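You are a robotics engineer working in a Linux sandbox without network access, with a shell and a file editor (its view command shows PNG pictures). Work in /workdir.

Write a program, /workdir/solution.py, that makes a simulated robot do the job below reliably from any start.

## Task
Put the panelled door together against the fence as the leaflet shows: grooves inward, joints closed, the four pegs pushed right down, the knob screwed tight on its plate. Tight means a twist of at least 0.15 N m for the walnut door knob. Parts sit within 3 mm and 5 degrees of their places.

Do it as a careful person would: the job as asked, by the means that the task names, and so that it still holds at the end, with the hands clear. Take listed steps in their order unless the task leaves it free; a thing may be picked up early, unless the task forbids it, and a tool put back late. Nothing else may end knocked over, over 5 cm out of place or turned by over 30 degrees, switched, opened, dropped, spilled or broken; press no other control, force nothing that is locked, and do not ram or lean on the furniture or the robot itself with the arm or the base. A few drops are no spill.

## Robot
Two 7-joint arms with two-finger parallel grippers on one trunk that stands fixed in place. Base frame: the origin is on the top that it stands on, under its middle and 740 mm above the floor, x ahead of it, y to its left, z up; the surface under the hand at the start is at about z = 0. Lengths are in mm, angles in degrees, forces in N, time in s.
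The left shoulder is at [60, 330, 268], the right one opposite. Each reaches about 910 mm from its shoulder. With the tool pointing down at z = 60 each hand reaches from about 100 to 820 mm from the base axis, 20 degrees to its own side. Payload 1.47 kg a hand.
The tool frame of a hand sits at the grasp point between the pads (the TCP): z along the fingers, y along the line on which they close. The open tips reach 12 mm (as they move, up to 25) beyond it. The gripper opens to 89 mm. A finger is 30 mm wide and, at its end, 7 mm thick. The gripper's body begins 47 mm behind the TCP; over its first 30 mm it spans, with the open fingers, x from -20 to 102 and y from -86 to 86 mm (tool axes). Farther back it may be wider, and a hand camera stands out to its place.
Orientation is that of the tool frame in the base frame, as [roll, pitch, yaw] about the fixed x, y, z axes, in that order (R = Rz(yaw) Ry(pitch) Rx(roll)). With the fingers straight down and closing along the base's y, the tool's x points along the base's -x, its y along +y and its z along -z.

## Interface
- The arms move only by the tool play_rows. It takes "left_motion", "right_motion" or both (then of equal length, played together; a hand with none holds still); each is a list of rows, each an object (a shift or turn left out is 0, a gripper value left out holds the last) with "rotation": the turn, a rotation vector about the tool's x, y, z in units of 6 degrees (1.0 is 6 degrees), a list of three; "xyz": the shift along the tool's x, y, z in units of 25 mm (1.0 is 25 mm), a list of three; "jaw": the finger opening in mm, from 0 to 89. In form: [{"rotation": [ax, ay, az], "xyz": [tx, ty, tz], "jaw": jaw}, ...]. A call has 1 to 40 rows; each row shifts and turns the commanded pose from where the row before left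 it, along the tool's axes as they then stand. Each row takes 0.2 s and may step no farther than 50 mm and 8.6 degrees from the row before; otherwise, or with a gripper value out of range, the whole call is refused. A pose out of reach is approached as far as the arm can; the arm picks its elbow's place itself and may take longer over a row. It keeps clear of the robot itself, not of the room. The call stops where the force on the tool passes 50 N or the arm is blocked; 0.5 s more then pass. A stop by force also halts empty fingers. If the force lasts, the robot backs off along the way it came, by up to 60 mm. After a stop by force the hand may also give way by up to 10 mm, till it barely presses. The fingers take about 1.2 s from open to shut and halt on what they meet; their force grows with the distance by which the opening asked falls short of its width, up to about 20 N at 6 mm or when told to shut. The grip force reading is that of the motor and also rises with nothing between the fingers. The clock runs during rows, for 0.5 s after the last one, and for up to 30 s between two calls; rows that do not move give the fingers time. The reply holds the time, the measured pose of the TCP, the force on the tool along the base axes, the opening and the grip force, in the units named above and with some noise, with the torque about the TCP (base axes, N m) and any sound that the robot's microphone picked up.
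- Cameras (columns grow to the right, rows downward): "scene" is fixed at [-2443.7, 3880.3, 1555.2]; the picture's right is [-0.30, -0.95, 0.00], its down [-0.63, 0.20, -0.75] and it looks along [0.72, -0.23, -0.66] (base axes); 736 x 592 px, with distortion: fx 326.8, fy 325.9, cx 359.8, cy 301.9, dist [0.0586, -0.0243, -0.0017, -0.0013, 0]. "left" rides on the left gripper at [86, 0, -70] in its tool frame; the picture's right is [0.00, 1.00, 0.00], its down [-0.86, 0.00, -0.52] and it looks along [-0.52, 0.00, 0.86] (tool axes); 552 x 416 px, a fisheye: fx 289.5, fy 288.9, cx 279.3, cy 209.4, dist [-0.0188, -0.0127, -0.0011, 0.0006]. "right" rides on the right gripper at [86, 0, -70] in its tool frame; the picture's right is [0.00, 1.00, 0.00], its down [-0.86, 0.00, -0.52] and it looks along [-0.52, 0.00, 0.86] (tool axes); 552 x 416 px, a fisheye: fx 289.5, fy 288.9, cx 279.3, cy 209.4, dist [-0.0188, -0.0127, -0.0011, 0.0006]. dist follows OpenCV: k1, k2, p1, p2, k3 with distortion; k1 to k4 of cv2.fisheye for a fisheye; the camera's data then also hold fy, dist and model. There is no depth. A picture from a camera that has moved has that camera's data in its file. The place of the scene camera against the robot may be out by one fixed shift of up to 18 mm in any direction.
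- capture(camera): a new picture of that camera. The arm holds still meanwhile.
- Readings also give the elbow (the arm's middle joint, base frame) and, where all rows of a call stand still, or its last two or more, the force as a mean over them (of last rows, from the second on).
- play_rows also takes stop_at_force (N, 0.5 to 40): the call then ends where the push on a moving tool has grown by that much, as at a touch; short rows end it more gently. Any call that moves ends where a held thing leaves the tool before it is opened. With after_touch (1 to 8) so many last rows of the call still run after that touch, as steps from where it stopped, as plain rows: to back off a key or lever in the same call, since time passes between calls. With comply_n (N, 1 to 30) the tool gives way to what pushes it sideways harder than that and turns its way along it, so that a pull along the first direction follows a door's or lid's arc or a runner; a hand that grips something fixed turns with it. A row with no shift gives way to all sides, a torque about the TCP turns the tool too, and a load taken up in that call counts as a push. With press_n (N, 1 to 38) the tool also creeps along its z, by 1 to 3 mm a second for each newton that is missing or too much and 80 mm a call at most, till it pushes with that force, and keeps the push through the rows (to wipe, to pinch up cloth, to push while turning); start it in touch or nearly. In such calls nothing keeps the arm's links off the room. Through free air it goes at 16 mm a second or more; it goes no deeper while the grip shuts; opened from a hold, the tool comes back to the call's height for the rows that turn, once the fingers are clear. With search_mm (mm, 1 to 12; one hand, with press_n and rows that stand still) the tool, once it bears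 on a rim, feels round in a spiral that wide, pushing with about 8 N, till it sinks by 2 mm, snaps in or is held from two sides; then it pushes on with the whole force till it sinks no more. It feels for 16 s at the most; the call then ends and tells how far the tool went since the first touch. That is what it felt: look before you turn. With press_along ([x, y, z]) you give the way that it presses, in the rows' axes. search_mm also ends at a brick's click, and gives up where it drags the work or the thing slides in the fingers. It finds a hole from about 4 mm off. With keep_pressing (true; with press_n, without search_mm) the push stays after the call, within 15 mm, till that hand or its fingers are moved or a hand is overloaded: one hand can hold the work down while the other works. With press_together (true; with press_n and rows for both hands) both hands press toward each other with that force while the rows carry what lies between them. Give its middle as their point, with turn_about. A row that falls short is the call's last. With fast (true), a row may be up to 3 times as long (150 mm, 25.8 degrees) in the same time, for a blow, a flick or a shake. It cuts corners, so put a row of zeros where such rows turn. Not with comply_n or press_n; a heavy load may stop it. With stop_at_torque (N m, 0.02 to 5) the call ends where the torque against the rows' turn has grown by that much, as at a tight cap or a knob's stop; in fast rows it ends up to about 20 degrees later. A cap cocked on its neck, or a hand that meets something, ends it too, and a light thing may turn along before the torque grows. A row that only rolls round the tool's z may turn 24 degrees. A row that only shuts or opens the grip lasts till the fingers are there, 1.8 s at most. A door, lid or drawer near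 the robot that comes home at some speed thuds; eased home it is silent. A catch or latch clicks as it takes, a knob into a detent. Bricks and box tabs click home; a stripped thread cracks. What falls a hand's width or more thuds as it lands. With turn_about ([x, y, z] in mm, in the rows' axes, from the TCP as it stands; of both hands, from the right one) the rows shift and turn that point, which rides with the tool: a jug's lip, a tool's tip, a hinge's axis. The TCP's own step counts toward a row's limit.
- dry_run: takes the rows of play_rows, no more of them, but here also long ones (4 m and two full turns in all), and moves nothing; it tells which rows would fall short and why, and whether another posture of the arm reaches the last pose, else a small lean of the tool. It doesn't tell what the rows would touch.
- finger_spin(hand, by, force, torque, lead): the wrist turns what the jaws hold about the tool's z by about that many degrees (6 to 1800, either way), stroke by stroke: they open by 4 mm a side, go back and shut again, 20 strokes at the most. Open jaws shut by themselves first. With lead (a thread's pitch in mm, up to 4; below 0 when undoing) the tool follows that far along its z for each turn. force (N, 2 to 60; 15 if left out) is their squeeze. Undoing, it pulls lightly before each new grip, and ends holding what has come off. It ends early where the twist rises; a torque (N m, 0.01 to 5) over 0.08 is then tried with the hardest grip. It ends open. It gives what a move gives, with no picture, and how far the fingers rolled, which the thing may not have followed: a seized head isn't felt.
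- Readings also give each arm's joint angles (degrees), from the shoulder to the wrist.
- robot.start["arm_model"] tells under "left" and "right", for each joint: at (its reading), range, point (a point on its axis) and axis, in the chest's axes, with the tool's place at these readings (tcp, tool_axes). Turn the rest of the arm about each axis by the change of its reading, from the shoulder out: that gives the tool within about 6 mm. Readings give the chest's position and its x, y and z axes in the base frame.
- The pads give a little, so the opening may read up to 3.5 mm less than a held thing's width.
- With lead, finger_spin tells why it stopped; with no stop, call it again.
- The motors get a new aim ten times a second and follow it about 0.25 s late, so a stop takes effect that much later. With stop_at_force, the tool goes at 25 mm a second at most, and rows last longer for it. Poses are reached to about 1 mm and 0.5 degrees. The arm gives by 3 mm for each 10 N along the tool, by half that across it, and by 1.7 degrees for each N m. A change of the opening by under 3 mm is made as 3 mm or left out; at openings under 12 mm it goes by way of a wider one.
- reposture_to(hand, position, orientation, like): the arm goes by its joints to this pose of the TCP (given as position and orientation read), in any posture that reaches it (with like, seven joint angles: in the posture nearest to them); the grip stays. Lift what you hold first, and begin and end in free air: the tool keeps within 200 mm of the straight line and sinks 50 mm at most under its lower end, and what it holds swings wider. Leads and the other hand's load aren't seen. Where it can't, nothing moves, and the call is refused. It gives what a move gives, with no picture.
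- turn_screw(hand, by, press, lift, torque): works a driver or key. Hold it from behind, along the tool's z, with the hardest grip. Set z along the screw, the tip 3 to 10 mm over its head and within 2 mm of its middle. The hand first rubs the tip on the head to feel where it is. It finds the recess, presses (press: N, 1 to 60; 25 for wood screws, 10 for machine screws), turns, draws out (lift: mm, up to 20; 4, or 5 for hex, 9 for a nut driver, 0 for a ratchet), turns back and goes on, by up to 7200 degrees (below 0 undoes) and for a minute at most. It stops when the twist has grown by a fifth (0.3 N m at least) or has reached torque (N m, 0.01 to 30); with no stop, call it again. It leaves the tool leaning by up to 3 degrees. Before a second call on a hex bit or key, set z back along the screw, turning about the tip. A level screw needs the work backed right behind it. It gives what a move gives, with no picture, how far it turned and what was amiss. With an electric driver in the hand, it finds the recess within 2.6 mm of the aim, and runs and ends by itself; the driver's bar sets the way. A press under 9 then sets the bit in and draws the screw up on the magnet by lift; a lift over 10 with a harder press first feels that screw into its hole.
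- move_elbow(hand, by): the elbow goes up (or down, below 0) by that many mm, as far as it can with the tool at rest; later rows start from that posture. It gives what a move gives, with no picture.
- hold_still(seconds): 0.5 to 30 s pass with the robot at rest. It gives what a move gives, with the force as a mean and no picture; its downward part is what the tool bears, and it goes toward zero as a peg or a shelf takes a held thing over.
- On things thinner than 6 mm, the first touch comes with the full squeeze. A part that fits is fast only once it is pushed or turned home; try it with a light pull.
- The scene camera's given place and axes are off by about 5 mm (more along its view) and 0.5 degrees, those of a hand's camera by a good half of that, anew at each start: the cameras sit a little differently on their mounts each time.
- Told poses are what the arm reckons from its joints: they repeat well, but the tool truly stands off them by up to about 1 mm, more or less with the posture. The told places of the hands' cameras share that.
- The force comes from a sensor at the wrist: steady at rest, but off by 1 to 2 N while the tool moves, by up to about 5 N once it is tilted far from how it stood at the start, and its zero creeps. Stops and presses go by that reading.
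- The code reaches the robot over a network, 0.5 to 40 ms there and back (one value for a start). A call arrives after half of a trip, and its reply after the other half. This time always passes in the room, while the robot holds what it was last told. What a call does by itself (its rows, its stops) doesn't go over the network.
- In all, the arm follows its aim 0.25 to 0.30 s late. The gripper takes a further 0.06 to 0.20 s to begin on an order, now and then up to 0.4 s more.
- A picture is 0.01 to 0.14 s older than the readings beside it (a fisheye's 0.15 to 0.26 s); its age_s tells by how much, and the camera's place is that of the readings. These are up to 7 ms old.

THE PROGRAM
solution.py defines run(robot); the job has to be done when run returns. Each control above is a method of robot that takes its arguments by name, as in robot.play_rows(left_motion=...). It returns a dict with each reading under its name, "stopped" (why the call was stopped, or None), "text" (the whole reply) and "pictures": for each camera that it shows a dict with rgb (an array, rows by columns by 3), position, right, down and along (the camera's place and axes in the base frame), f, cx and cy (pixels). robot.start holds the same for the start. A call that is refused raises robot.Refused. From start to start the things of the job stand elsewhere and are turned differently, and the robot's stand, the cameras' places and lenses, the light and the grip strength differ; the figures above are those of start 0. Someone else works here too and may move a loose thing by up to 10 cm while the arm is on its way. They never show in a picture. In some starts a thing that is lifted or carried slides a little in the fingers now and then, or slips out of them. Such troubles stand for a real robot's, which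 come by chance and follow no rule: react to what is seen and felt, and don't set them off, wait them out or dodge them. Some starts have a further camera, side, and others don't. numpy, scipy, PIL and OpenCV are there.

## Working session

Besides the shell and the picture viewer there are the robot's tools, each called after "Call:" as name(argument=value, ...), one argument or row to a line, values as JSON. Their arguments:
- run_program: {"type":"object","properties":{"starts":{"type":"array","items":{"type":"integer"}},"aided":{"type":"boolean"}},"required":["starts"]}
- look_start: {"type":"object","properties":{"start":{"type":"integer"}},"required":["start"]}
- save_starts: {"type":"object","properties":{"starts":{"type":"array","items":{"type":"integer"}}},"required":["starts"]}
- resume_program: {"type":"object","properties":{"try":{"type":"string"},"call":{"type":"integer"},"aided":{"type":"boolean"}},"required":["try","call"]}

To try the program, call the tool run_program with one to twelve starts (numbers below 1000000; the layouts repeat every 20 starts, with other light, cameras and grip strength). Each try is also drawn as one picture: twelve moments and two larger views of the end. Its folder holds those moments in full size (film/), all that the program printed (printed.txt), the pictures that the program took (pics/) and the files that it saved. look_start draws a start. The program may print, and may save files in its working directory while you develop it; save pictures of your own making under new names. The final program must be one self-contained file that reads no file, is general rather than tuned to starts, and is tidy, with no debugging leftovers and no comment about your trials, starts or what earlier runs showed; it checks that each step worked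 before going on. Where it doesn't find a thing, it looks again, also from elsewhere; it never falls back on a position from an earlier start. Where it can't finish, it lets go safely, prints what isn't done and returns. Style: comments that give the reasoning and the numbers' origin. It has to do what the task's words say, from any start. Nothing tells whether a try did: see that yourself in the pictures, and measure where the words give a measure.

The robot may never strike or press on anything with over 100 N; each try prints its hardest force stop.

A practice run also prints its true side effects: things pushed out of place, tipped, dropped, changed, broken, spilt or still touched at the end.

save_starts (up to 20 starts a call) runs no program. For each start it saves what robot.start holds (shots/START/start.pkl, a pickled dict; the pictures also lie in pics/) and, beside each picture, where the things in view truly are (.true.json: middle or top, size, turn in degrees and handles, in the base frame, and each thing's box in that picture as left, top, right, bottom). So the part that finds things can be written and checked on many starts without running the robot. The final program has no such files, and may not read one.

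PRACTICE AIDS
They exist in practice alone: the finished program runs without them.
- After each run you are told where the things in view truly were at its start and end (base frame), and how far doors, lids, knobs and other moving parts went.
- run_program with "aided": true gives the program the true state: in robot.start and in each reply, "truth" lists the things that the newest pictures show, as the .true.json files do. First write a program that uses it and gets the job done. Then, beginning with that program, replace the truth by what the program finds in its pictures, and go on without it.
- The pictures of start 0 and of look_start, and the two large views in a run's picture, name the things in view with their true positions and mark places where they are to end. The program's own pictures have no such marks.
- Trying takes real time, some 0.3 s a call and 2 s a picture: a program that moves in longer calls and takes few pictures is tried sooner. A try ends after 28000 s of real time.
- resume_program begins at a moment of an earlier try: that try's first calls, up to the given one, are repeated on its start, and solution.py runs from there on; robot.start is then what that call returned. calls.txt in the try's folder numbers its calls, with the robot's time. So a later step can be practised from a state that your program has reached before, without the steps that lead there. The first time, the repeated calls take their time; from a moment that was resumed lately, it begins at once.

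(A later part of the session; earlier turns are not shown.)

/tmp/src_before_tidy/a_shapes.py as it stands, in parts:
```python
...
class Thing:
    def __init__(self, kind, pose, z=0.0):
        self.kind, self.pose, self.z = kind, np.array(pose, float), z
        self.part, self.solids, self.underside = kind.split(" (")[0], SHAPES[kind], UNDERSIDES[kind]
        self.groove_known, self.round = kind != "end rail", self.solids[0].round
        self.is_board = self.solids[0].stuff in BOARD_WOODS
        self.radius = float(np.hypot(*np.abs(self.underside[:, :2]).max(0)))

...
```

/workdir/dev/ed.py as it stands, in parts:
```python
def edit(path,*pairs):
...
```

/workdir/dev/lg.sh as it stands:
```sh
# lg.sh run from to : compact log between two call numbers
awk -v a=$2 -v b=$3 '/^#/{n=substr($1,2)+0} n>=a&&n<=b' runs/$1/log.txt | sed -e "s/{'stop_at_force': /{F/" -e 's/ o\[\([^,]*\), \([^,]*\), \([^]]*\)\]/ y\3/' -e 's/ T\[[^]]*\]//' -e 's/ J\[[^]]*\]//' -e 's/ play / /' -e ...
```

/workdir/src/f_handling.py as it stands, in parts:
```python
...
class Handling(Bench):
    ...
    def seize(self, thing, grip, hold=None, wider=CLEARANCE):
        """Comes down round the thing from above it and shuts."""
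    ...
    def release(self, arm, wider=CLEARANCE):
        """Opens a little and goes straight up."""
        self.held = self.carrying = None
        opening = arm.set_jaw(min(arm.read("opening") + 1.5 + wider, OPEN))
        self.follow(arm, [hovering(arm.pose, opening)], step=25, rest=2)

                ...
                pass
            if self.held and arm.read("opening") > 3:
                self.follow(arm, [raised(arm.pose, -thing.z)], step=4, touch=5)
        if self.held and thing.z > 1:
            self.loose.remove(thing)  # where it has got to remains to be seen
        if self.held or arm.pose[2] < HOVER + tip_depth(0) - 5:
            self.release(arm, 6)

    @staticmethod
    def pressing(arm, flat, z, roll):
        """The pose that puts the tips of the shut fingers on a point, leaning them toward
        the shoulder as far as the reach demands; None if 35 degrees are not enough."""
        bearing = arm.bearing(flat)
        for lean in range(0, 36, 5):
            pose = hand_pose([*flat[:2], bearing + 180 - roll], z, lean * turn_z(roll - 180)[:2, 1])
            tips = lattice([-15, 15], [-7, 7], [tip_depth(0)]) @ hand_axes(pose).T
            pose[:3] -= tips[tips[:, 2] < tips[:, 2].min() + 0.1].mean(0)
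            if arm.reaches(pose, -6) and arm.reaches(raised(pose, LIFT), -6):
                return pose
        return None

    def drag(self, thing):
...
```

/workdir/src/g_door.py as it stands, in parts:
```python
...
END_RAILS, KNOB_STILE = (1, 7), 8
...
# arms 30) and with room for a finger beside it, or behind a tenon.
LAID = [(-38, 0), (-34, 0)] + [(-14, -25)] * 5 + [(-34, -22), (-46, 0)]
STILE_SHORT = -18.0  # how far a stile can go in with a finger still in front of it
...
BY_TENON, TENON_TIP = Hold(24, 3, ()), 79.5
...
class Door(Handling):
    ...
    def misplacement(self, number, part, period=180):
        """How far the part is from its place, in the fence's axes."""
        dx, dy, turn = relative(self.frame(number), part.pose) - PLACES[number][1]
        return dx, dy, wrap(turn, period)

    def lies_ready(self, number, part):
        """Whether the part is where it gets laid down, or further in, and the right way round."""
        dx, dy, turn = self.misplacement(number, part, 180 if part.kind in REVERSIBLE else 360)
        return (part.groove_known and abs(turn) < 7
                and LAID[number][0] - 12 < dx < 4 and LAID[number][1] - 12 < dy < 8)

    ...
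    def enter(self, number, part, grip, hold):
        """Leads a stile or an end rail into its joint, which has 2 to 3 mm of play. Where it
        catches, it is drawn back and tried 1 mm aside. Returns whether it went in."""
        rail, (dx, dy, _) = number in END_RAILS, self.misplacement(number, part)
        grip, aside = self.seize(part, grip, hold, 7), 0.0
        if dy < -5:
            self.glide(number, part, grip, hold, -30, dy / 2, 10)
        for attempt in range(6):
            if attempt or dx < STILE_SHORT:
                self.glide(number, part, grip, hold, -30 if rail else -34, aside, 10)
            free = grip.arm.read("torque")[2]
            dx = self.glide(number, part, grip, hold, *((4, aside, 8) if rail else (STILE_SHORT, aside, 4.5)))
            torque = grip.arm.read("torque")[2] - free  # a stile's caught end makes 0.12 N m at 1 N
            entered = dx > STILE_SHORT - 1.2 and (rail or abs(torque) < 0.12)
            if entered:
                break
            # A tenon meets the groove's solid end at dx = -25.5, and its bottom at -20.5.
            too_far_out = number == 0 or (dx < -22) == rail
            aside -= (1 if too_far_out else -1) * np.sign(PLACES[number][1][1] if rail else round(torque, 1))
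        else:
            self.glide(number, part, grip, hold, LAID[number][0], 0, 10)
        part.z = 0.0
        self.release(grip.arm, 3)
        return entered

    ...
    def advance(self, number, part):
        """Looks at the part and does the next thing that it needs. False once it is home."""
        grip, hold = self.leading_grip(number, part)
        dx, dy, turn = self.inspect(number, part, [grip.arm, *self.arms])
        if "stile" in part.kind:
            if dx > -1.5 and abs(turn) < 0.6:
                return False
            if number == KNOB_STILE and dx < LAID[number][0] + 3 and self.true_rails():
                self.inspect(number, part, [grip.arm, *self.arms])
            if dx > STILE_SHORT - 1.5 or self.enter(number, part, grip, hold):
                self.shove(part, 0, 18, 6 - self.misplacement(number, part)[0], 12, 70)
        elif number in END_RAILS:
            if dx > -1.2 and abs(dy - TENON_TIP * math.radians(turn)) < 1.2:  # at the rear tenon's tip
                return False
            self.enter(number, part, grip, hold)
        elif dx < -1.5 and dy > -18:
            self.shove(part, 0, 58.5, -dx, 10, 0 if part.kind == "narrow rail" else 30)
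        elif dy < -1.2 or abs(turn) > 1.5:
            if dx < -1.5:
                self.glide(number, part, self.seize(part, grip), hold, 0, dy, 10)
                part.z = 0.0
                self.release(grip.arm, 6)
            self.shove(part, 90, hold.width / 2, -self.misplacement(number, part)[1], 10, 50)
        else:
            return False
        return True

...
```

Call:
run_program(
  starts=[65,66,68,69,71,73,75,76,77,78],
  aided=true,
)

```text
start 65: the program ran to its end; ended at 967 s after 416 calls; force stops 0; side effects: none; picture: runs/030_start65/film.png
truly, at the start (base frame, mm): hinge stile middle [256.0, -88.0, 9.0], turned 21.0 degrees; knob stile middle [364.0, 115.0, 14.0], turned -180.0 degrees; end rail middle [303.0, 49.0, 9.0], turned -3.0 degrees; narrow rail middle [400.0, -246.0, 9.0], turned 6.0 degrees; end rail middle [302.0, 253.0, 9.0], turned -54.0 degrees; narrow rail middle [391.0, -368.0, 9.0], turned -105.0 degrees; maple panel middle [252.0, -243.0, 9.0], turned -115.0 degrees; maple panel middle [268.0, -429.0, 9.0], turned -13.0 degrees; maple panel middle [328.0, -622.0, 9.0], turned 29.0 degrees; walnut peg middle [458.0, 237.0, 23.0], turned -90.0 degrees; walnut peg middle [502.0, 237.0, 23.0], turned -90.0 degrees; walnut peg middle [458.0, 193.0, 23.0], turned -90.0 degrees; walnut peg middle [502.0, 193.0, 23.0], turned -90.0 degrees; brass knob plate middle [425.0, -560.0, 12.0], turned -90.0 degrees; walnut door knob middle [413.0, -477.0, 14.0], turned -71.0 degrees; door leaflet middle [631.0, -76.0, 133.0], turned -90.0 degrees
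truly, at the end (base frame, mm): hinge stile middle [472.0, -160.0, 9.0], turned 90.0 degrees; knob stile middle [328.0, -159.0, 14.0], turned -90.0 degrees; end rail middle [400.0, -46.0, 9.0], turned -180.0 degrees; narrow rail middle [400.0, -124.0, 9.0], turned 0.0 degrees; end rail middle [400.0, -272.0, 9.0], turned 0.0 degrees; narrow rail middle [400.0, -196.0, 9.0], turned 180.0 degrees; maple panel middle [400.0, -88.0, 9.0], turned 0.0 degrees; maple panel middle [400.0, -160.0, 9.0], turned 0.0 degrees; maple panel middle [400.0, -231.0, 9.0], turned 0.0 degrees; walnut peg middle [468.0, -47.0, 19.0], turned -105.0 degrees; walnut peg middle [332.0, -272.0, 19.0], turned -75.0 degrees; walnut peg middle [468.0, -273.0, 19.0], turned -104.0 degrees; walnut peg middle [332.0, -46.0, 19.0], turned -75.0 degrees; brass knob plate middle [326.0, -159.0, 20.0], turned -90.0 degrees; walnut door knob middle [325.0, -159.0, 36.0], turned 90.0 degrees; door leaflet middle [631.0, -76.0, 133.0], turned -90.0 degrees
The door is together.
real 1329

start 66: the program ran to its end; ended at 1110 s after 525 calls; force stops 0; side effects: none; picture: runs/030_start66/film.png
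truly, at the start (base frame, mm): hinge stile middle [213.0, -86.0, 9.0], turned -5.0 degrees; knob stile middle [385.0, 124.0, 14.0], turned -1.0 degrees; end rail middle [278.0, 201.0, 9.0], turned 6.0 degrees; narrow rail middle [317.0, -177.0, 9.0], turned -20.0 degrees; end rail middle [392.0, 358.0, 9.0], turned 51.0 degrees; narrow rail middle [426.0, -299.0, 9.0], turned 78.0 degrees; maple panel middle [187.0, -293.0, 9.0], turned 0.0 degrees; maple panel middle [405.0, -469.0, 9.0], turned 2.0 degrees; maple panel middle [331.0, -673.0, 9.0], turned -74.0 degrees; walnut peg middle [458.0, 237.0, 23.0], turned -90.0 degrees; walnut peg middle [502.0, 237.0, 23.0], turned -90.0 degrees; walnut peg middle [458.0, 193.0, 23.0], turned -90.0 degrees; walnut peg middle [502.0, 193.0, 23.0], turned -90.0 degrees; brass knob plate middle [425.0, -560.0, 12.0], turned -90.0 degrees; walnut door knob middle [265.0, -361.0, 14.0], turned 167.0 degrees; door leaflet middle [628.0, -138.0, 133.0], turned -93.0 degrees
truly, at the end (base frame, mm): hinge stile middle [472.0, -160.0, 9.0], turned 90.0 degrees; knob stile middle [328.0, -161.0, 14.0], turned -90.0 degrees; end rail middle [400.0, -48.0, 9.0], turned -180.0 degrees; narrow rail middle [400.0, -196.0, 9.0], turned -180.0 degrees; end rail middle [400.0, -274.0, 9.0], turned 0.0 degrees; narrow rail middle [400.0, -125.0, 9.0], turned 1.0 degrees; maple panel middle [400.0, -89.0, 9.0], turned 1.0 degrees; maple panel middle [400.0, -161.0, 9.0], turned 0.0 degrees; maple panel middle [400.0, -232.0, 9.0], turned 0.0 degrees; walnut peg middle [468.0, -47.0, 19.0], turned -105.0 degrees; walnut peg middle [332.0, -274.0, 19.0], turned -74.0 degrees; walnut peg middle [468.0, -273.0, 19.0], turned -105.0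 degrees; walnut peg middle [332.0, -48.0, 19.0], turned -75.0 degrees; brass knob plate middle [325.0, -161.0, 20.0], turned -89.0 degrees; walnut door knob middle [325.0, -161.0, 36.0], turned -4.0 degrees; door leaflet middle [628.0, -138.0, 133.0], turned -93.0 degrees
Looking again: the fingers came down on something at the hinge stile.
  at call 51 step 0
The door is together.
real 1598

start 68: the program ran to its end; ended at 1345 s after 633 calls; force stops 0; side effects: none; picture: runs/030_start68/film.png
truly, at the start (base frame, mm): hinge stile middle [350.0, -79.0, 9.0], turned 141.0 degrees; knob stile middle [296.0, 125.0, 14.0], turned 26.0 degrees; end rail middle [615.0, 378.0, 9.0], turned -129.0 degrees; narrow rail middle [308.0, -282.0, 9.0], turned 22.0 degrees; end rail middle [358.0, 395.0, 9.0], turned -52.0 degrees; narrow rail middle [548.0, -550.0, 9.0], turned -83.0 degrees; maple panel middle [158.0, -176.0, 9.0], turned 73.0 degrees; maple panel middle [223.0, -401.0, 9.0], turned 31.0 degrees; maple panel middle [297.0, -629.0, 9.0], turned 48.0 degrees; walnut peg middle [458.0, 287.0, 23.0], turned -90.0 degrees; walnut peg middle [502.0, 287.0, 23.0], turned -90.0 degrees; walnut peg middle [458.0, 243.0, 23.0], turned -90.0 degrees; walnut peg middle [502.0, 243.0, 23.0], turned -90.0 degrees; brass knob plate middle [425.0, -510.0, 12.0], turned -90.0 degrees; walnut door knob middle [323.0, -348.0, 14.0], turned 81.0 degrees; door leaflet middle [632.0, -136.0, 133.0], turned -95.0 degrees
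truly, at the end (base frame, mm): hinge stile middle [472.0, -110.0, 9.0], turned 90.0 degrees; knob stile middle [328.0, -110.0, 14.0], turned -90.0 degrees; end rail middle [400.0, 3.0, 9.0], turned -180.0 degrees; narrow rail middle [400.0, -74.0, 9.0], turned 0.0 degrees; end rail middle [400.0, -222.0, 9.0], turned 0.0 degrees; narrow rail middle [400.0, -145.0, 9.0], turned 0.0 degrees; maple panel middle [400.0, -38.0, 9.0], turned -180.0 degrees; maple panel middle [400.0, -181.0, 9.0], turned 0.0 degrees; maple panel middle [401.0, -109.0, 9.0], turned 0.0 degrees; walnut peg middle [468.0, 4.0, 19.0], turned -106.0 degrees; walnut peg middle [332.0, 3.0, 19.0], turned 105.0 degrees; walnut peg middle [468.0, -223.0, 19.0], turned -135.0 degrees; walnut peg middle [332.0, -223.0, 19.0], turned -104.0 degrees; brass knob plate middle [325.0, -110.0, 20.0], turned -90.0 degrees; walnut door knob middle [325.0, -110.0, 36.0], turned -89.0 degrees; door leaflet middle [632.0, -136.0, 133.0], turned -95.0 degrees
Looking again: the narrow rail has slipped out.
  at call 144 step 3
Looking again: the narrow rail has slipped out.
  at call 237 step 5
Looking again: the fingers came down on something at the end rail.
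  at call 393 step 8
Looking again: the peg has slipped out.
  at call 497 step 11
The door is together.
real 1822

start 69: the program ran to its end; ended at 1017 s after 457 calls; force stops 0; side effects: none; picture: runs/030_start69/film.png
truly, at the start (base frame, mm): hinge stile middle [185.0, 125.0, 9.0], turned -10.0 degrees; knob stile middle [155.0, 237.0, 14.0], turned -177.0 degrees; end rail middle [215.0, -27.0, 9.0], turned 152.0 degrees; narrow rail middle [370.0, -444.0, 9.0], turned 97.0 degrees; end rail middle [265.0, 339.0, 9.0], turned 30.0 degrees; narrow rail middle [263.0, -153.0, 9.0], turned 160.0 degrees; maple panel middle [248.0, -347.0, 9.0], turned -178.0 degrees; maple panel middle [193.0, -458.0, 9.0], turned 9.0 degrees; maple panel middle [216.0, -639.0, 9.0], turned -45.0 degrees; walnut peg middle [408.0, 237.0, 23.0], turned -90.0 degrees; walnut peg middle [452.0, 237.0, 23.0], turned -90.0 degrees; walnut peg middle [408.0, 193.0, 23.0], turned -90.0 degrees; walnut peg middle [452.0, 193.0, 23.0], turned -90.0 degrees; brass knob plate middle [375.0, -560.0, 12.0], turned -90.0 degrees; walnut door knob middle [425.0, -362.0, 14.0], turned -25.0 degrees; enamel mug middle [615.0, -660.0, 40.0], turned -50.0 degrees
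truly, at the end (base frame, mm): hinge stile middle [422.0, -159.0, 9.0], turned 90.0 degrees; knob stile middle [278.0, -159.0, 14.0], turned -90.0 degrees; end rail middle [350.0, -46.0, 9.0], turned -180.0 degrees; narrow rail middle [350.0, -125.0, 9.0], turned 180.0 degrees; end rail middle [350.0, -272.0, 9.0], turned 0.0 degrees; narrow rail middle [350.0, -196.0, 9.0], turned 0.0 degrees; maple panel middle [350.0, -89.0, 9.0], turned 180.0 degrees; maple panel middle [350.0, -231.0, 9.0], turned 0.0 degrees; maple panel middle [350.0, -160.0, 9.0], turned 0.0 degrees; walnut peg middle [418.0, -46.0, 19.0], turned -75.0 degrees; walnut peg middle [282.0, -271.0, 19.0], turned -135.0 degrees; walnut peg middle [418.0, -272.0, 19.0], turned -105.0 degrees; walnut peg middle [282.0, -45.0, 19.0], turned -105.0 degrees; brass knob plate middle [276.0, -158.0, 20.0], turned -90.0 degrees; walnut door knob middle [275.0, -159.0, 36.0], turned 158.0 degrees; door leaflet middle [587.0, -203.0, 133.0], turned -90.0 degrees
The door is together.
real 1421

start 71: the program ran to its end; ended at 1066 s after 476 calls; force stops 0; side effects: none; picture: runs/030_start71/film.png
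truly, at the start (base frame, mm): hinge stile middle [157.0, 80.0, 9.0], turned -100.0 degrees; knob stile middle [481.0, 178.0, 14.0], turned -9.0 degrees; end rail middle [253.0, 395.0, 9.0], turned -173.0 degrees; narrow rail middle [380.0, -249.0, 9.0], turned -5.0 degrees; end rail middle [615.0, 312.0, 9.0], turned 50.0 degrees; narrow rail middle [371.0, -75.0, 9.0], turned 62.0 degrees; maple panel middle [222.0, -246.0, 9.0], turned -35.0 degrees; maple panel middle [239.0, -408.0, 9.0], turned 13.0 degrees; maple panel middle [247.0, -535.0, 9.0], turned -5.0 degrees; walnut peg middle [458.0, 287.0, 23.0], turned -90.0 degrees; walnut peg middle [502.0, 287.0, 23.0], turned -90.0 degrees; walnut peg middle [458.0, 243.0, 23.0], turned -90.0 degrees; walnut peg middle [502.0, 243.0, 23.0], turned -90.0 degrees; brass knob plate middle [425.0, -510.0, 12.0], turned -90.0 degrees; walnut door knob middle [525.0, -447.0, 14.0], turned -22.0 degrees; door leaflet middle [632.0, -116.0, 133.0], turned -89.0 degrees
truly, at the end (base frame, mm): hinge stile middle [472.0, -110.0, 9.0], turned 90.0 degrees; knob stile middle [328.0, -110.0, 14.0], turned -90.0 degrees; end rail middle [400.0, -223.0, 9.0], turned 0.0 degrees; narrow rail middle [400.0, -74.0, 9.0], turned -180.0 degrees; end rail middle [400.0, 3.0, 9.0], turned -180.0 degrees; narrow rail middle [400.0, -145.0, 9.0], turned 0.0 degrees; maple panel middle [400.0, -38.0, 9.0], turned 0.0 degrees; maple panel middle [400.0, -181.0, 9.0], turned 0.0 degrees; maple panel middle [401.0, -110.0, 9.0], turned 0.0 degrees; walnut peg middle [468.0, 3.0, 19.0], turned -120.0 degrees; walnut peg middle [332.0, 3.0, 19.0], turned -105.0 degrees; walnut peg middle [468.0, -223.0, 19.0], turned -118.0 degrees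; walnut peg middle [333.0, -223.0, 19.0], turned -105.0 degrees; brass knob plate middle [326.0, -110.0, 20.0], turned -90.0 degrees; walnut door knob middle [325.0, -110.0, 36.0], turned 169.0 degrees; door leaflet middle [632.0, -116.0, 133.0], turned -89.0 degrees
Looking again: the fingers came down on something at the narrow rail.
  at call 161 step 3
The door is together.
real 1456

start 73: the program ran to its end; ended at 1247 s after 595 calls; force stops 0; side effects: none; picture: runs/030_start73/film.png
truly, at the start (base frame, mm): hinge stile middle [295.0, -41.0, 9.0], turned -18.0 degrees; knob stile middle [592.0, 392.0, 14.0], turned 168.0 degrees; end rail middle [278.0, 111.0, 9.0], turned 162.0 degrees; narrow rail middle [582.0, -397.0, 9.0], turned 98.0 degrees; end rail middle [323.0, 365.0, 9.0], turned -25.0 degrees; narrow rail middle [402.0, -240.0, 9.0], turned 102.0 degrees; maple panel middle [278.0, -183.0, 9.0], turned -68.0 degrees; maple panel middle [192.0, -362.0, 9.0], turned 65.0 degrees; maple panel middle [197.0, -512.0, 9.0], turned -140.0 degrees; walnut peg middle [458.0, 287.0, 23.0], turned -90.0 degrees; walnut peg middle [502.0, 287.0, 23.0], turned -90.0 degrees; walnut peg middle [458.0, 243.0, 23.0], turned -90.0 degrees; walnut peg middle [502.0, 243.0, 23.0], turned -90.0 degrees; brass knob plate middle [425.0, -510.0, 12.0], turned -90.0 degrees; walnut door knob middle [456.0, -454.0, 14.0], turned -170.0 degrees; door leaflet middle [635.0, -69.0, 133.0], turned -91.0 degrees
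truly, at the end (base frame, mm): hinge stile middle [472.0, -110.0, 9.0], turned 90.0 degrees; knob stile middle [328.0, -110.0, 14.0], turned -90.0 degrees; end rail middle [400.0, 3.0, 9.0], turned -180.0 degrees; narrow rail middle [400.0, -145.0, 9.0], turned 180.0 degrees; end rail middle [400.0, -223.0, 9.0], turned 0.0 degrees; narrow rail middle [400.0, -73.0, 9.0], turned 0.0 degrees; maple panel middle [400.0, -38.0, 9.0], turned 0.0 degrees; maple panel middle [400.0, -109.0, 9.0], turned 180.0 degrees; maple panel middle [400.0, -180.0, 9.0], turned 180.0 degrees; walnut peg middle [468.0, 3.0, 19.0], turned -105.0 degrees; walnut peg middle [332.0, 3.0, 19.0], turned -75.0 degrees; walnut peg middle [468.0, -223.0, 19.0], turned -105.0 degrees; walnut peg middle [332.0, -223.0, 19.0], turned -105.0 degrees; brass knob plate middle [326.0, -110.0, 20.0], turned -91.0 degrees; walnut door knob middle [325.0, -110.0, 36.0], turned 23.0 degrees; door leaflet middle [635.0, -69.0, 133.0], turned -91.0 degrees
Looking again: the end rail does not go home.
  at call 147 step 1
Looking again: the panel has slipped out.
  at call 206 step 2
Looking again: the panel has slipped out.
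  at call 235 step 2
The door is together.
real 1706

start 75: the program ran to its end; ended at 1036 s after 460 calls; force stops 0; side effects: none; picture: runs/030_start75/film.png
truly, at the start (base frame, mm): hinge stile middle [198.0, -29.0, 9.0], turned -2.0 degrees; knob stile middle [242.0, 164.0, 14.0], turned -11.0 degrees; end rail middle [310.0, 289.0, 9.0], turned -33.0 degrees; narrow rail middle [357.0, -170.0, 9.0], turned 146.0 degrees; end rail middle [580.0, 219.0, 9.0], turned -159.0 degrees; narrow rail middle [389.0, -339.0, 9.0], turned -89.0 degrees; maple panel middle [158.0, -155.0, 9.0], turned 76.0 degrees; maple panel middle [200.0, -312.0, 9.0], turned 115.0 degrees; maple panel middle [249.0, -424.0, 9.0], turned -3.0 degrees; walnut peg middle [408.0, 337.0, 23.0], turned -90.0 degrees; walnut peg middle [452.0, 337.0, 23.0], turned -90.0 degrees; walnut peg middle [408.0, 293.0, 23.0], turned -90.0 degrees; walnut peg middle [452.0, 293.0, 23.0], turned -90.0 degrees; brass knob plate middle [375.0, -460.0, 12.0], turned -90.0 degrees; walnut door knob middle [297.0, -331.0, 14.0], turned 38.0 degrees; door leaflet middle [595.0, -58.0, 133.0], turned -90.0 degrees
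truly, at the end (base frame, mm): hinge stile middle [422.0, -60.0, 9.0], turned 90.0 degrees; knob stile middle [278.0, -60.0, 14.0], turned -90.0 degrees; end rail middle [350.0, 54.0, 9.0], turned -180.0 degrees; narrow rail middle [350.0, -24.0, 9.0], turned -180.0 degrees; end rail middle [350.0, -173.0, 9.0], turned 0.0 degrees; narrow rail middle [350.0, -95.0, 9.0], turned 0.0 degrees; maple panel middle [350.0, 12.0, 9.0], turned -180.0 degrees; maple panel middle [350.0, -131.0, 9.0], turned -180.0 degrees; maple panel middle [350.0, -60.0, 9.0], turned 0.0 degrees; walnut peg middle [418.0, 53.0, 19.0], turned -108.0 degrees; walnut peg middle [282.0, -172.0, 19.0], turned -105.0 degrees; walnut peg middle [418.0, -173.0, 19.0], turned -119.0 degrees; walnut peg middle [282.0, 54.0, 19.0], turned -105.0 degrees; brass knob plate middle [275.0, -59.0, 20.0], turned -60.0 degrees; walnut door knob middle [275.0, -60.0, 36.0], turned -150.0 degrees; door leaflet middle [595.0, -58.0, 133.0], turned -90.0 degrees
Looking again: the panel has slipped out.
  at call 109 step 2
The door is together.
real 1505

start 76: the program ran to its end; ended at 978 s after 432 calls; force stops 0; side effects: none; picture: runs/030_start76/film.png
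truly, at the start (base frame, mm): hinge stile middle [337.0, 20.0, 9.0], turned 8.0 degrees; knob stile middle [256.0, 255.0, 14.0], turned -171.0 degrees; end rail middle [640.0, 113.0, 9.0], turned 35.0 degrees; narrow rail middle [415.0, -423.0, 9.0], turned 165.0 degrees; end rail middle [375.0, -136.0, 9.0], turned -15.0 degrees; narrow rail middle [376.0, -269.0, 9.0], turned 64.0 degrees; maple panel middle [202.0, -303.0, 9.0], turned 175.0 degrees; maple panel middle [261.0, -456.0, 9.0], turned 21.0 degrees; maple panel middle [309.0, -633.0, 9.0], turned -119.0 degrees; walnut peg middle [458.0, 187.0, 23.0], turned -90.0 degrees; walnut peg middle [502.0, 187.0, 23.0], turned -90.0 degrees; walnut peg middle [458.0, 143.0, 23.0], turned -90.0 degrees; walnut peg middle [502.0, 143.0, 23.0], turned -90.0 degrees; brass knob plate middle [425.0, -610.0, 12.0], turned -90.0 degrees; walnut door knob middle [511.0, -421.0, 14.0], turned 165.0 degrees; door leaflet middle [641.0, -216.0, 133.0], turned -90.0 degrees
truly, at the end (base frame, mm): hinge stile middle [472.0, -210.0, 9.0], turned 90.0 degrees; knob stile middle [328.0, -209.0, 14.0], turned -90.0 degrees; end rail middle [400.0, -97.0, 9.0], turned -180.0 degrees; narrow rail middle [400.0, -174.0, 9.0], turned -180.0 degrees; end rail middle [400.0, -323.0, 9.0], turned 0.0 degrees; narrow rail middle [400.0, -246.0, 9.0], turned 0.0 degrees; maple panel middle [400.0, -139.0, 9.0], turned -180.0 degrees; maple panel middle [400.0, -210.0, 9.0], turned 0.0 degrees; maple panel middle [400.0, -281.0, 9.0], turned 0.0 degrees; walnut peg middle [468.0, -323.0, 19.0], turned -105.0 degrees; walnut peg middle [332.0, -323.0, 19.0], turned -75.0 degrees; walnut peg middle [468.0, -97.0, 19.0], turned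 -75.0 degrees; walnut peg middle [332.0, -97.0, 19.0], turned -75.0 degrees; brass knob plate middle [326.0, -210.0, 20.0], turned -89.0 degrees; walnut door knob middle [325.0, -209.0, 36.0], turned -8.0 degrees; door leaflet middle [641.0, -216.0, 133.0], turned -90.0 degrees
The door is together.
real 1324

start 77: the program ran to its end; ended at 1254 s after 555 calls; force stops 0; side effects: none; picture: runs/030_start77/film.png
truly, at the start (base frame, mm): hinge stile middle [234.0, -12.0, 9.0], turned 4.0 degrees; knob stile middle [406.0, 75.0, 14.0], turned 1.0 degrees; end rail middle [257.0, -214.0, 9.0], turned 35.0 degrees; narrow rail middle [218.0, -96.0, 9.0], turned 169.0 degrees; end rail middle [268.0, 268.0, 9.0], turned -28.0 degrees; narrow rail middle [372.0, -716.0, 9.0], turned 153.0 degrees; maple panel middle [253.0, -333.0, 9.0], turned 15.0 degrees; maple panel middle [212.0, -476.0, 9.0], turned -164.0 degrees; walnut peg middle [358.0, 187.0, 23.0], turned -90.0 degrees; walnut peg middle [402.0, 187.0, 23.0], turned -90.0 degrees; walnut peg middle [358.0, 143.0, 23.0], turned -90.0 degrees; walnut peg middle [402.0, 143.0, 23.0], turned -90.0 degrees; brass knob plate middle [325.0, -610.0, 12.0], turned -90.0 degrees; walnut door knob middle [322.0, -485.0, 14.0], turned 33.0 degrees; door leaflet middle [537.0, -241.0, 133.0], turned -90.0 degrees; enamel mug middle [565.0, -710.0, 40.0], turned -50.0 degrees
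truly, at the end (base frame, mm): hinge stile middle [372.0, -210.0, 9.0], turned 90.0 degrees; knob stile middle [228.0, -210.0, 14.0], turned -90.0 degrees; end rail middle [300.0, -97.0, 9.0], turned 180.0 degrees; narrow rail middle [300.0, -173.0, 9.0], turned 0.0 degrees; end rail middle [300.0, -323.0, 9.0], turned 0.0 degrees; narrow rail middle [300.0, -244.0, 9.0], turned 0.0 degrees; maple panel middle [300.0, -138.0, 9.0], turned 180.0 degrees; maple panel middle [300.0, -280.0, 9.0], turned 180.0 degrees; maple panel middle [301.0, -209.0, 9.0], turned 0.0 degrees; walnut peg middle [368.0, -97.0, 19.0], turned -80.0 degrees; walnut peg middle [232.0, -322.0, 19.0], turned -105.0 degrees; walnut peg middle [368.0, -323.0, 19.0], turned -91.0 degrees; walnut peg middle [232.0, -97.0, 19.0], turned -75.0 degrees; brass knob plate middle [226.0, -210.0, 20.0], turned -90.0 degrees; walnut door knob middle [225.0, -210.0, 36.0], turned -163.0 degrees; door leaflet middle [537.0, -241.0, 133.0], turned -90.0 degrees
The door is together.
real 1753

start 78: the program ran to its end; ended at 1198 s after 552 calls; force stops 0; side effects: none; picture: runs/030_start78/film.png
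truly, at the start (base frame, mm): hinge stile middle [137.0, -161.0, 9.0], turned -157.0 degrees; knob stile middle [183.0, 95.0, 14.0], turned 69.0 degrees; end rail middle [351.0, -10.0, 9.0], turned 78.0 degrees; narrow rail middle [366.0, -196.0, 9.0], turned -87.0 degrees; end rail middle [227.0, 299.0, 9.0], turned -179.0 degrees; narrow rail middle [475.0, -331.0, 9.0], turned 176.0 degrees; maple panel middle [246.0, -292.0, 9.0], turned -2.0 degrees; maple panel middle [255.0, -370.0, 9.0], turned 0.0 degrees; maple panel middle [258.0, -479.0, 9.0], turned -161.0 degrees; walnut peg middle [408.0, 337.0, 23.0], turned -90.0 degrees; walnut peg middle [452.0, 337.0, 23.0], turned -90.0 degrees; walnut peg middle [408.0, 293.0, 23.0], turned -90.0 degrees; walnut peg middle [452.0, 293.0, 23.0], turned -90.0 degrees; brass knob plate middle [375.0, -460.0, 12.0], turned -90.0 degrees; walnut door knob middle [418.0, -390.0, 14.0], turned 155.0 degrees; door leaflet middle [578.0, -38.0, 133.0], turned -88.0 degrees
truly, at the end (base frame, mm): hinge stile middle [422.0, -60.0, 9.0], turned 90.0 degrees; knob stile middle [278.0, -60.0, 14.0], turned -90.0 degrees; end rail middle [350.0, 53.0, 9.0], turned -180.0 degrees; narrow rail middle [350.0, -24.0, 9.0], turned -180.0 degrees; end rail middle [350.0, -172.0, 9.0], turned 0.0 degrees; narrow rail middle [350.0, -95.0, 9.0], turned -180.0 degrees; maple panel middle [350.0, 12.0, 9.0], turned 0.0 degrees; maple panel middle [350.0, -60.0, 9.0], turned 0.0 degrees; maple panel middle [350.0, -131.0, 9.0], turned -180.0 degrees; walnut peg middle [418.0, 53.0, 19.0], turned -105.0 degrees; walnut peg middle [282.0, -172.0, 19.0], turned -75.0 degrees; walnut peg middle [418.0, -173.0, 19.0], turned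 -165.0 degrees; walnut peg middle [282.0, 54.0, 19.0], turned -75.0 degrees; brass knob plate middle [276.0, -59.0, 20.0], turned -60.0 degrees; walnut door knob middle [275.0, -60.0, 36.0], turned -55.0 degrees; door leaflet middle [578.0, -38.0, 133.0], turned -88.0 degrees
Looking again: the fingers came down on something at the panel.
  at call 135 step 2
Looking again: the fingers came down on something at the panel.
  at call 216 step 4
Looking again: the end rail does not go home.
  at call 404 step 8
The door is together.
real 1703
```

```bash
cd /workdir; for a in "66 48 51" "71 158 161" "78 132 135" "78 213 216" "68 388 393"; do set -- $a; echo "-- $1"; W=125 bash dev/lg.sh 030_start$1 $2 $3 x | grep -v "^> \(let_go\|survey\)\|=== "; done
python3 - <<'EOF'
import pickle
for r,n,w in (('66',51,'hinge'),('71',161,'narrow'),('78',135,'panel'),('78',216,'panel')):
    P=pickle.load(open(f'runs/030_start{r}/pics.pkl','rb'))
    a=[p for p in P if p['n']<=n][-1]; bs=[p for p in P if p['n']>n][:7]
    print(r,n,[(t['centre'][:2],t['yaw']) for t in a['truth'] if w in t['name']],'->',{(*t['centre'][:2],t['yaw']) for b in bs for t in b['truth'] if w in t['name']})
EOF
```

```text
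-- 66
#48 r t116.0 p[293.8,-192.3,73.8] y-2.6 F[0.5,0.6,0.1] w46.5 g0.0 
#49 r t117.9 p[212.8,-85.1,73.9] y-4.9 F[0.5,0.2,0.1] w46.5 g0.1 
#50 cap right -> pic 15
< hinge stile[211. -85.4 355.2]
> seize hinge stile[211. -85.4 355.2] G(right,0.0,180)
#51 r {F8.0} t120.6 p[210.9,-85.8,41.3] y-4.9 F[0.4,-0.5,1.6] w46.5 g0.9 stopped in row 10 (right hand): the force on the too
RETRY the fingers came down on something at the hinge stile build>step>fit>bring>fetch>take>seize
-- 71
#158 r t333.4 p[411.7,-95.1,94.7] y0.0 F[0.1,-0.2,-0.2] w60.0 g0.1 
#159 cap right -> pic 32
< narrow rail[386.5 -95.4 0.1]
 off 3 [-14.63 -23.51 0.16]
> seize narrow rail[386.5 -95.4 0.1] G(right,0.0,180)
#160 r t335.1 p[386.2,-95.9,75.2] y0.0 F[0.4,-0.2,-0.2] w36.0 g0.1 
#161 r {F8.0} t338.2 p[386.9,-95.0,29.1] y-0.1 F[0.4,-0.5,2.2] w36.0 g0.1 stopped in row 11 (right hand): the force on the to
RETRY the fingers came down on something at the narrow rail build>step>fit>settle><genexpr>>advance>seize
-- 78
#132 l t282.5 p[361.3,-11.5,95.9] y-0.4 F[-0.2,-0.4,-0.4] w60.0 g0.0 
#133 cap left -> pic 28
< panel[335.9 -10.2 179.2]
 off 2 [-15.73 -23.28 -0.48]
> seize panel[335.9 -10.2 179.2] G(left,0.0,0)
#134 l t284.4 p[335.9,-10.2,71.9] y-0.8 F[0.0,0.2,-0.5] w64.8 g0.0 
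#135 l {F8.0} t287.4 p[335.7,-10.5,30.2] y-0.8 F[0.2,0.1,1.0] w65.2 g0.4 stopped in row 11 (left hand): the force on the tool
RETRY the fingers came down on something at the panel build>step>fit>settle><genexpr>>advance>seize
-- 78
#213 r t435.2 p[361.1,-82.7,94.7] y-0.2 F[0.5,-0.1,0.6] w60.0 g0.1 
#214 cap right -> pic 44
< panel[336.9 -82.6 -0.3]
 off 4 [-13.23 -23.93 0.01]
> seize panel[336.9 -82.6 -0.3] G(right,0.0,180)
#215 r t437.1 p[337.2,-82.6,72.1] y-0.2 F[0.4,-0.2,0.6] w64.8 g0.1 
#216 r {F8.0} t440.1 p[337.9,-81.6,30.2] y-0.2 F[-0.1,-0.1,1.7] w65.2 g0.1 stopped in row 11 (right hand): the force on the t
RETRY the fingers came down on something at the panel build>step>fit>settle><genexpr>>advance>seize
-- 68
#388 l t764.0 p[307.9,-116.1,94.9] y0.1 F[-0.6,0.1,-0.3] w59.6 g0.0 
#389 cap left -> pic 72
< knob stile[ 283.1 -115. -90. ]
 off 8 [-45.29 -2.39 -0. ]
> inspect 1 end rail[400.4 -0. 180.4] ..
#390 l t766.6 p[420.2,-0.4,94.5] y0.1 F[-0.6,0.0,-0.1] w59.6 g0.0 
#391 cap left -> pic 73
< end rail[401.5 1.3 180.4]
 off 1 [ 1.42 -1.05 0.4 ]
> enter 1 end rail[401.5 1.3 180.4] G(left,79.5,0) ..
> seize end rail[401.5 1.3 180.4] G(left,79.5,0) .. 7
#392 l t768.7 p[322.1,1.3,75.7] y0.2 F[-0.7,0.1,-0.2] w30.5 g0.0 
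#393 l {F8.0} t771.3 p[322.6,0.1,43.1] y0.1 F[-1.1,0.4,1.1] w30.5 g0.0 stopped in row 10 (left hand): the force on the tool c
RETRY the fingers came down on something at the end rail build>step>fit>settle><genexpr>>advance>true_rails>settle><genexpr>>
66 51 [([213.0, -86.0], -5.0)] -> {(294.0, -123.0, -6.0)}
71 161 [([386.0, -97.0], -180.0), ([371.0, 100.0], 0.0)] -> {(371.0, 100.0, 0.0), (386.0, -97.0, -180.0)}
78 135 [([334.0, -12.0], 0.0), ([255.0, -370.0], 0.0), ([258.0, -479.0], -161.0)] -> {(255.0, -370.0, 0.0), (334.0, -12.0, 0.0), (258.0, -479.0, -161.0)}
78 216 [([350.0, 13.0], 0.0), ([337.0, -84.0], 0.0), ([258.0, -479.0], -161.0)] -> {(258.0, -479.0, -161.0), (350.0, 13.0, 0.0), (337.0, -84.0, 0.0)}
```

```bash
cd /workdir; python3 - <<'EOF'
import pickle
for r,ns in (('68',(389,391,397)),):
    P=pickle.load(open(f'runs/030_start{r}/pics.pkl','rb'))
    for n in ns:
        a=[p for p in P if p['n']<=n][-1]
        print(r,a['n'],[(t['name'][:7],t['centre'],t['yaw']) for t in a['truth'] if 'stile' in t['name'] or 'end' in t['name']])
EOF
for a in "73 100 147" "78 340 404"; do set -- $a; echo "-- $1"; W=100 bash dev/lg.sh 030_start$1 $2 $3 x | grep "off \|> enter\|> glide\|{F8.0}.*stopped\|{F4.5}\|> push" | sed 's/end rail\[/[/; s/ stopped in.*/ STOP/; s/ G(.*\.\. / /; s/ w[0-9].* g[0-9.]*//' | head -24; done
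```

```text
68 389 [('hinge s', [472.0, -109.0, 9.0], 90.0), ('knob st', [283.0, -114.0, 14.0], -90.0), ('end rai', [400.0, 3.0, 9.0], -179.0), ('end rai', [400.0, -223.0, 9.0], 1.0)]
68 391 [('hinge s', [472.0, -109.0, 9.0], 90.0), ('knob st', [283.0, -114.0, 14.0], -90.0), ('end rai', [400.0, 3.0, 9.0], -179.0), ('end rai', [400.0, -223.0, 9.0], 1.0)]
68 391 [('hinge s', [472.0, -109.0, 9.0], 90.0), ('knob st', [283.0, -114.0, 14.0], -90.0), ('end rai', [400.0, 3.0, 9.0], -179.0), ('end rai', [400.0, -223.0, 9.0], 1.0)]
-- 73
 off 1 [-32.94 0.36 -0.21]
> enter 1 [366.9 4.3 179.8] G(right,79.5,0) ..
> glide 1 [367. 4.9 179.8] -30 0.0 10
> glide 1 [369.9 3.8 179.9] 4 0.0 8
#111 r {F8.0} t223.3 p[300.9,3.8,27.7] y-0.2 F[-1.1,-0.2,0.3] STOP
> glide 1 [380.6 3.5 179.8] -30 1.0 10
> glide 1 [369.7 5.2 179.9] 4 1.0 8
 off 1 [ 0.19 1.11 -0.9 ]
> enter 1 [400. 4.6 179.1] G(right,79.5,0) ..
> glide 1 [400. 5. 179.1] 4 0.0 8
 off 1 [ 0.49 0.73 -0.37]
> enter 1 [399.9 4.3 179.6] G(right,79.5,0) ..
> glide 1 [399.8 4.6 179.5] 4 0.0 8
 off 1 [ 0.68 0.7 -0.39]
> enter 1 [400.1 4.6 179.6] G(right,79.5,0) ..
> glide 1 [400. 4.8 179.5] 4 0.0 8
 off 1 [ 0.61 0.7 -0.43]
> enter 1 [399.9 4.4 179.5] G(right,79.5,0) ..
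> glide 1 [399.9 4.7 179.5] 4 0.0 8
-- 78
 off 7 [-0.15 0.71 -0.58]
> enter 7 [ 351.9 -172. -0.9] G(left,-79.5,180) ..
> glide 7 [ 351.9 -172.1 -1. ] 4 0.0 8
 off 7 [-0.08 0.4 -0.23]
 off 8 [-45.22 3.41 -0.27]
 off 1 [-0.4 1.38 -1.09]
> enter 1 [351.3 54.5 178.6] G(left,79.5,0) ..
> glide 1 [351.4 54. 178.7] 4 0.0 8
#370 l {F8.0} t732.7 p[271.6,54.5,28.4] y-0.9 F[-0.8,-0.9,-0.3] STOP
 off 1 [-0.24 1.08 -0.77]
> enter 1 [351.7 54.7 178.9] G(left,79.5,0) ..
> glide 1 [351.7 54.7 178.8] 4 0.0 8
#378 l {F8.0} t745.4 p[272.6,54.4,27.9] y-0.5 F[-0.9,-0.7,0.2] STOP
 off 1 [-0.2 0.92 -0.64]
> enter 1 [351.9 54.6 179. ] G(left,79.5,0) ..
> glide 1 [351.8 54.2 179. ] 4 0.0 8
#386 l {F8.0} t758.0 p[272.7,54.3,27.9] y-0.6 F[-0.5,-0.2,0.1] STOP
 off 1 [ 0.1 0.94 -0.64]
> enter 1 [351.9 54.7 179. ] G(left,79.5,0) ..
> glide 1 [351.9 54.6 179.1] 4 0.0 8
#394 l {F8.0} t771.0 p[273.0,54.6,28.1] y-0.5 F[-0.8,-1.2,-0.5] STOP
 off 1 [ 0.01 1.09 -0.82]
> enter 1 [351.7 54.6 178.9] G(left,79.5,0) ..
> glide 1 [351.9 54.8 178.9] 4 0.0 8
```

```bash
cd /workdir; python3 - <<'EOF'
import pickle
P=pickle.load(open(f'runs/030_start68/pics.pkl','rb'))
for a in [p for p in P if p['n']>393][:4]:
    print(a['n'],[(t['name'][:7],t['centre'],t['yaw']) for t in a['truth'] if 'knob st' in t['name']])
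EOF
grep "^#39[2-5] " runs/030_start68/log.txt | cut -c1-330
```

```text
400 [('knob st', [291.0, -31.0, 14.0], -90.0)]
403 [('knob st', [291.0, -31.0, 14.0], -90.0)]
405 [('knob st', [291.0, -31.0, 14.0], -90.0)]
408 [('knob st', [291.0, -31.0, 14.0], -90.0)]
#392 play l  t768.7 p[322.1, 1.3, 75.7] o[-179.9, -0.1, 0.2] F[-0.7, 0.1, -0.2] T[-0.03, -0.08, 0.0] w30.5 g0.0 J[36, 5, 14, 138, -2, 35, 53] e[116, 271, 553]  
#393 play l {'stop_at_force': 8.0} t771.3 p[322.6, 0.1, 43.1] o[-179.9, -0.1, 0.1] F[-1.1, 0.4, 1.1] T[-0.06, -0.04, -0.02] w30.5 g0.0 J[37, 11, 14, 138, -5, 30, 55] e[137, 255, 546] stopped in row 10 (left hand): the force on the tool changed by as much as was asked; the commanded pose now lies on the row's line, as far along a
#394 play l  t772.4 p[322.0, 0.7, 43.0] o[-179.9, -0.1, 0.1] F[-0.5, 0.1, -0.1] T[-0.03, -0.06, -0.01] w37.5 g0.1 J[37, 10, 14, 139, -5, 30, 55] e[136, 256, 546]  
#395 play l  t773.8 p[322.3, 0.4, 74.2] o[-179.9, -0.1, 0.1] F[-0.5, 0.3, -0.5] T[-0.05, -0.06, 0.0] w37.5 g0.0 J[36, 6, 14, 138, -2, 35, 53] e[117, 270, 554]  
```

```bash
cd /workdir; python3 - <<'EOF'
import sys; sys.path.insert(0,'dev')
from ed import edit
edit('g_door.py','[(-14, -25)] * 5','[(-14, -29)] * 5',
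'''        elif dx < -1.5 and dy > -18:
''','''        elif dx < -1.5 and dy > -25:  # no room for a finger beside it
''',
'''        rail, (dx, dy, _) = number in END_RAILS, self.misplacement(number, part)
        grip, aside = self.seize(part, grip, hold, 7), 0.0
''','''        rail, (dx, dy, turn) = number in END_RAILS, self.misplacement(number, part)
        # Hand and camera disagree by up to 2 mm, so a rail that is in already is led against its last miss.
        aside = np.clip(part.led - self.swing(dy, turn), -3, 3) if rail and dx > STILE_SHORT else 0.0
        grip = self.seize(part, grip, hold, 7)
''',
'''        part.z = 0.0
        self.release(grip.arm, 3)''','''        part.z, part.led = 0.0, aside
        self.release(grip.arm, 3)''',
'''            if dx > -1.2 and abs(dy - TENON_TIP * math.radians(turn)) < 1.2:  # at the rear tenon's tip
''','''            if dx > -1.2 and abs(self.swing(dy, turn)) < 1.2:
''',
'''    def lies_ready(''','''    @staticmethod
    def swing(dy, turn):
        """How far aside such a misplacement puts the tip of an end rail's rear tenon."""
        return dy - TENON_TIP * math.radians(turn)

    def lies_ready(''')
edit('a_shapes.py','''        self.is_board = ''','''        self.led = 0.0  # how far aside of its place the hand last led it into its joint
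        self.is_board = ''')
EOF
export OMP_NUM_THREADS=1; (timeout 570 python3 dev/dry.py q $(seq 0 19) > v/d1.txt 2>&1 &  timeout 570 python3 dev/dry2.py q $(seq 1040 1059) > v/d2.txt 2>&1; wait); cat v/d1.txt v/d2.txt | grep -c " ok "; cat v/d1.txt v/d2.txt | grep -v " ok len=[0-9]* \(drag=. \)\?take=[0-9]* [0-9]*s" | cut -c1-190; python3 dev/mk.py dev/m1.py
```

```text
40
12 [ 490. -210.] ok len=627 drag=1 take=16 high=1 9s
1059: 19 [ 490. -110.] ok len=611 drag=1 take=16 high=1 10s
```

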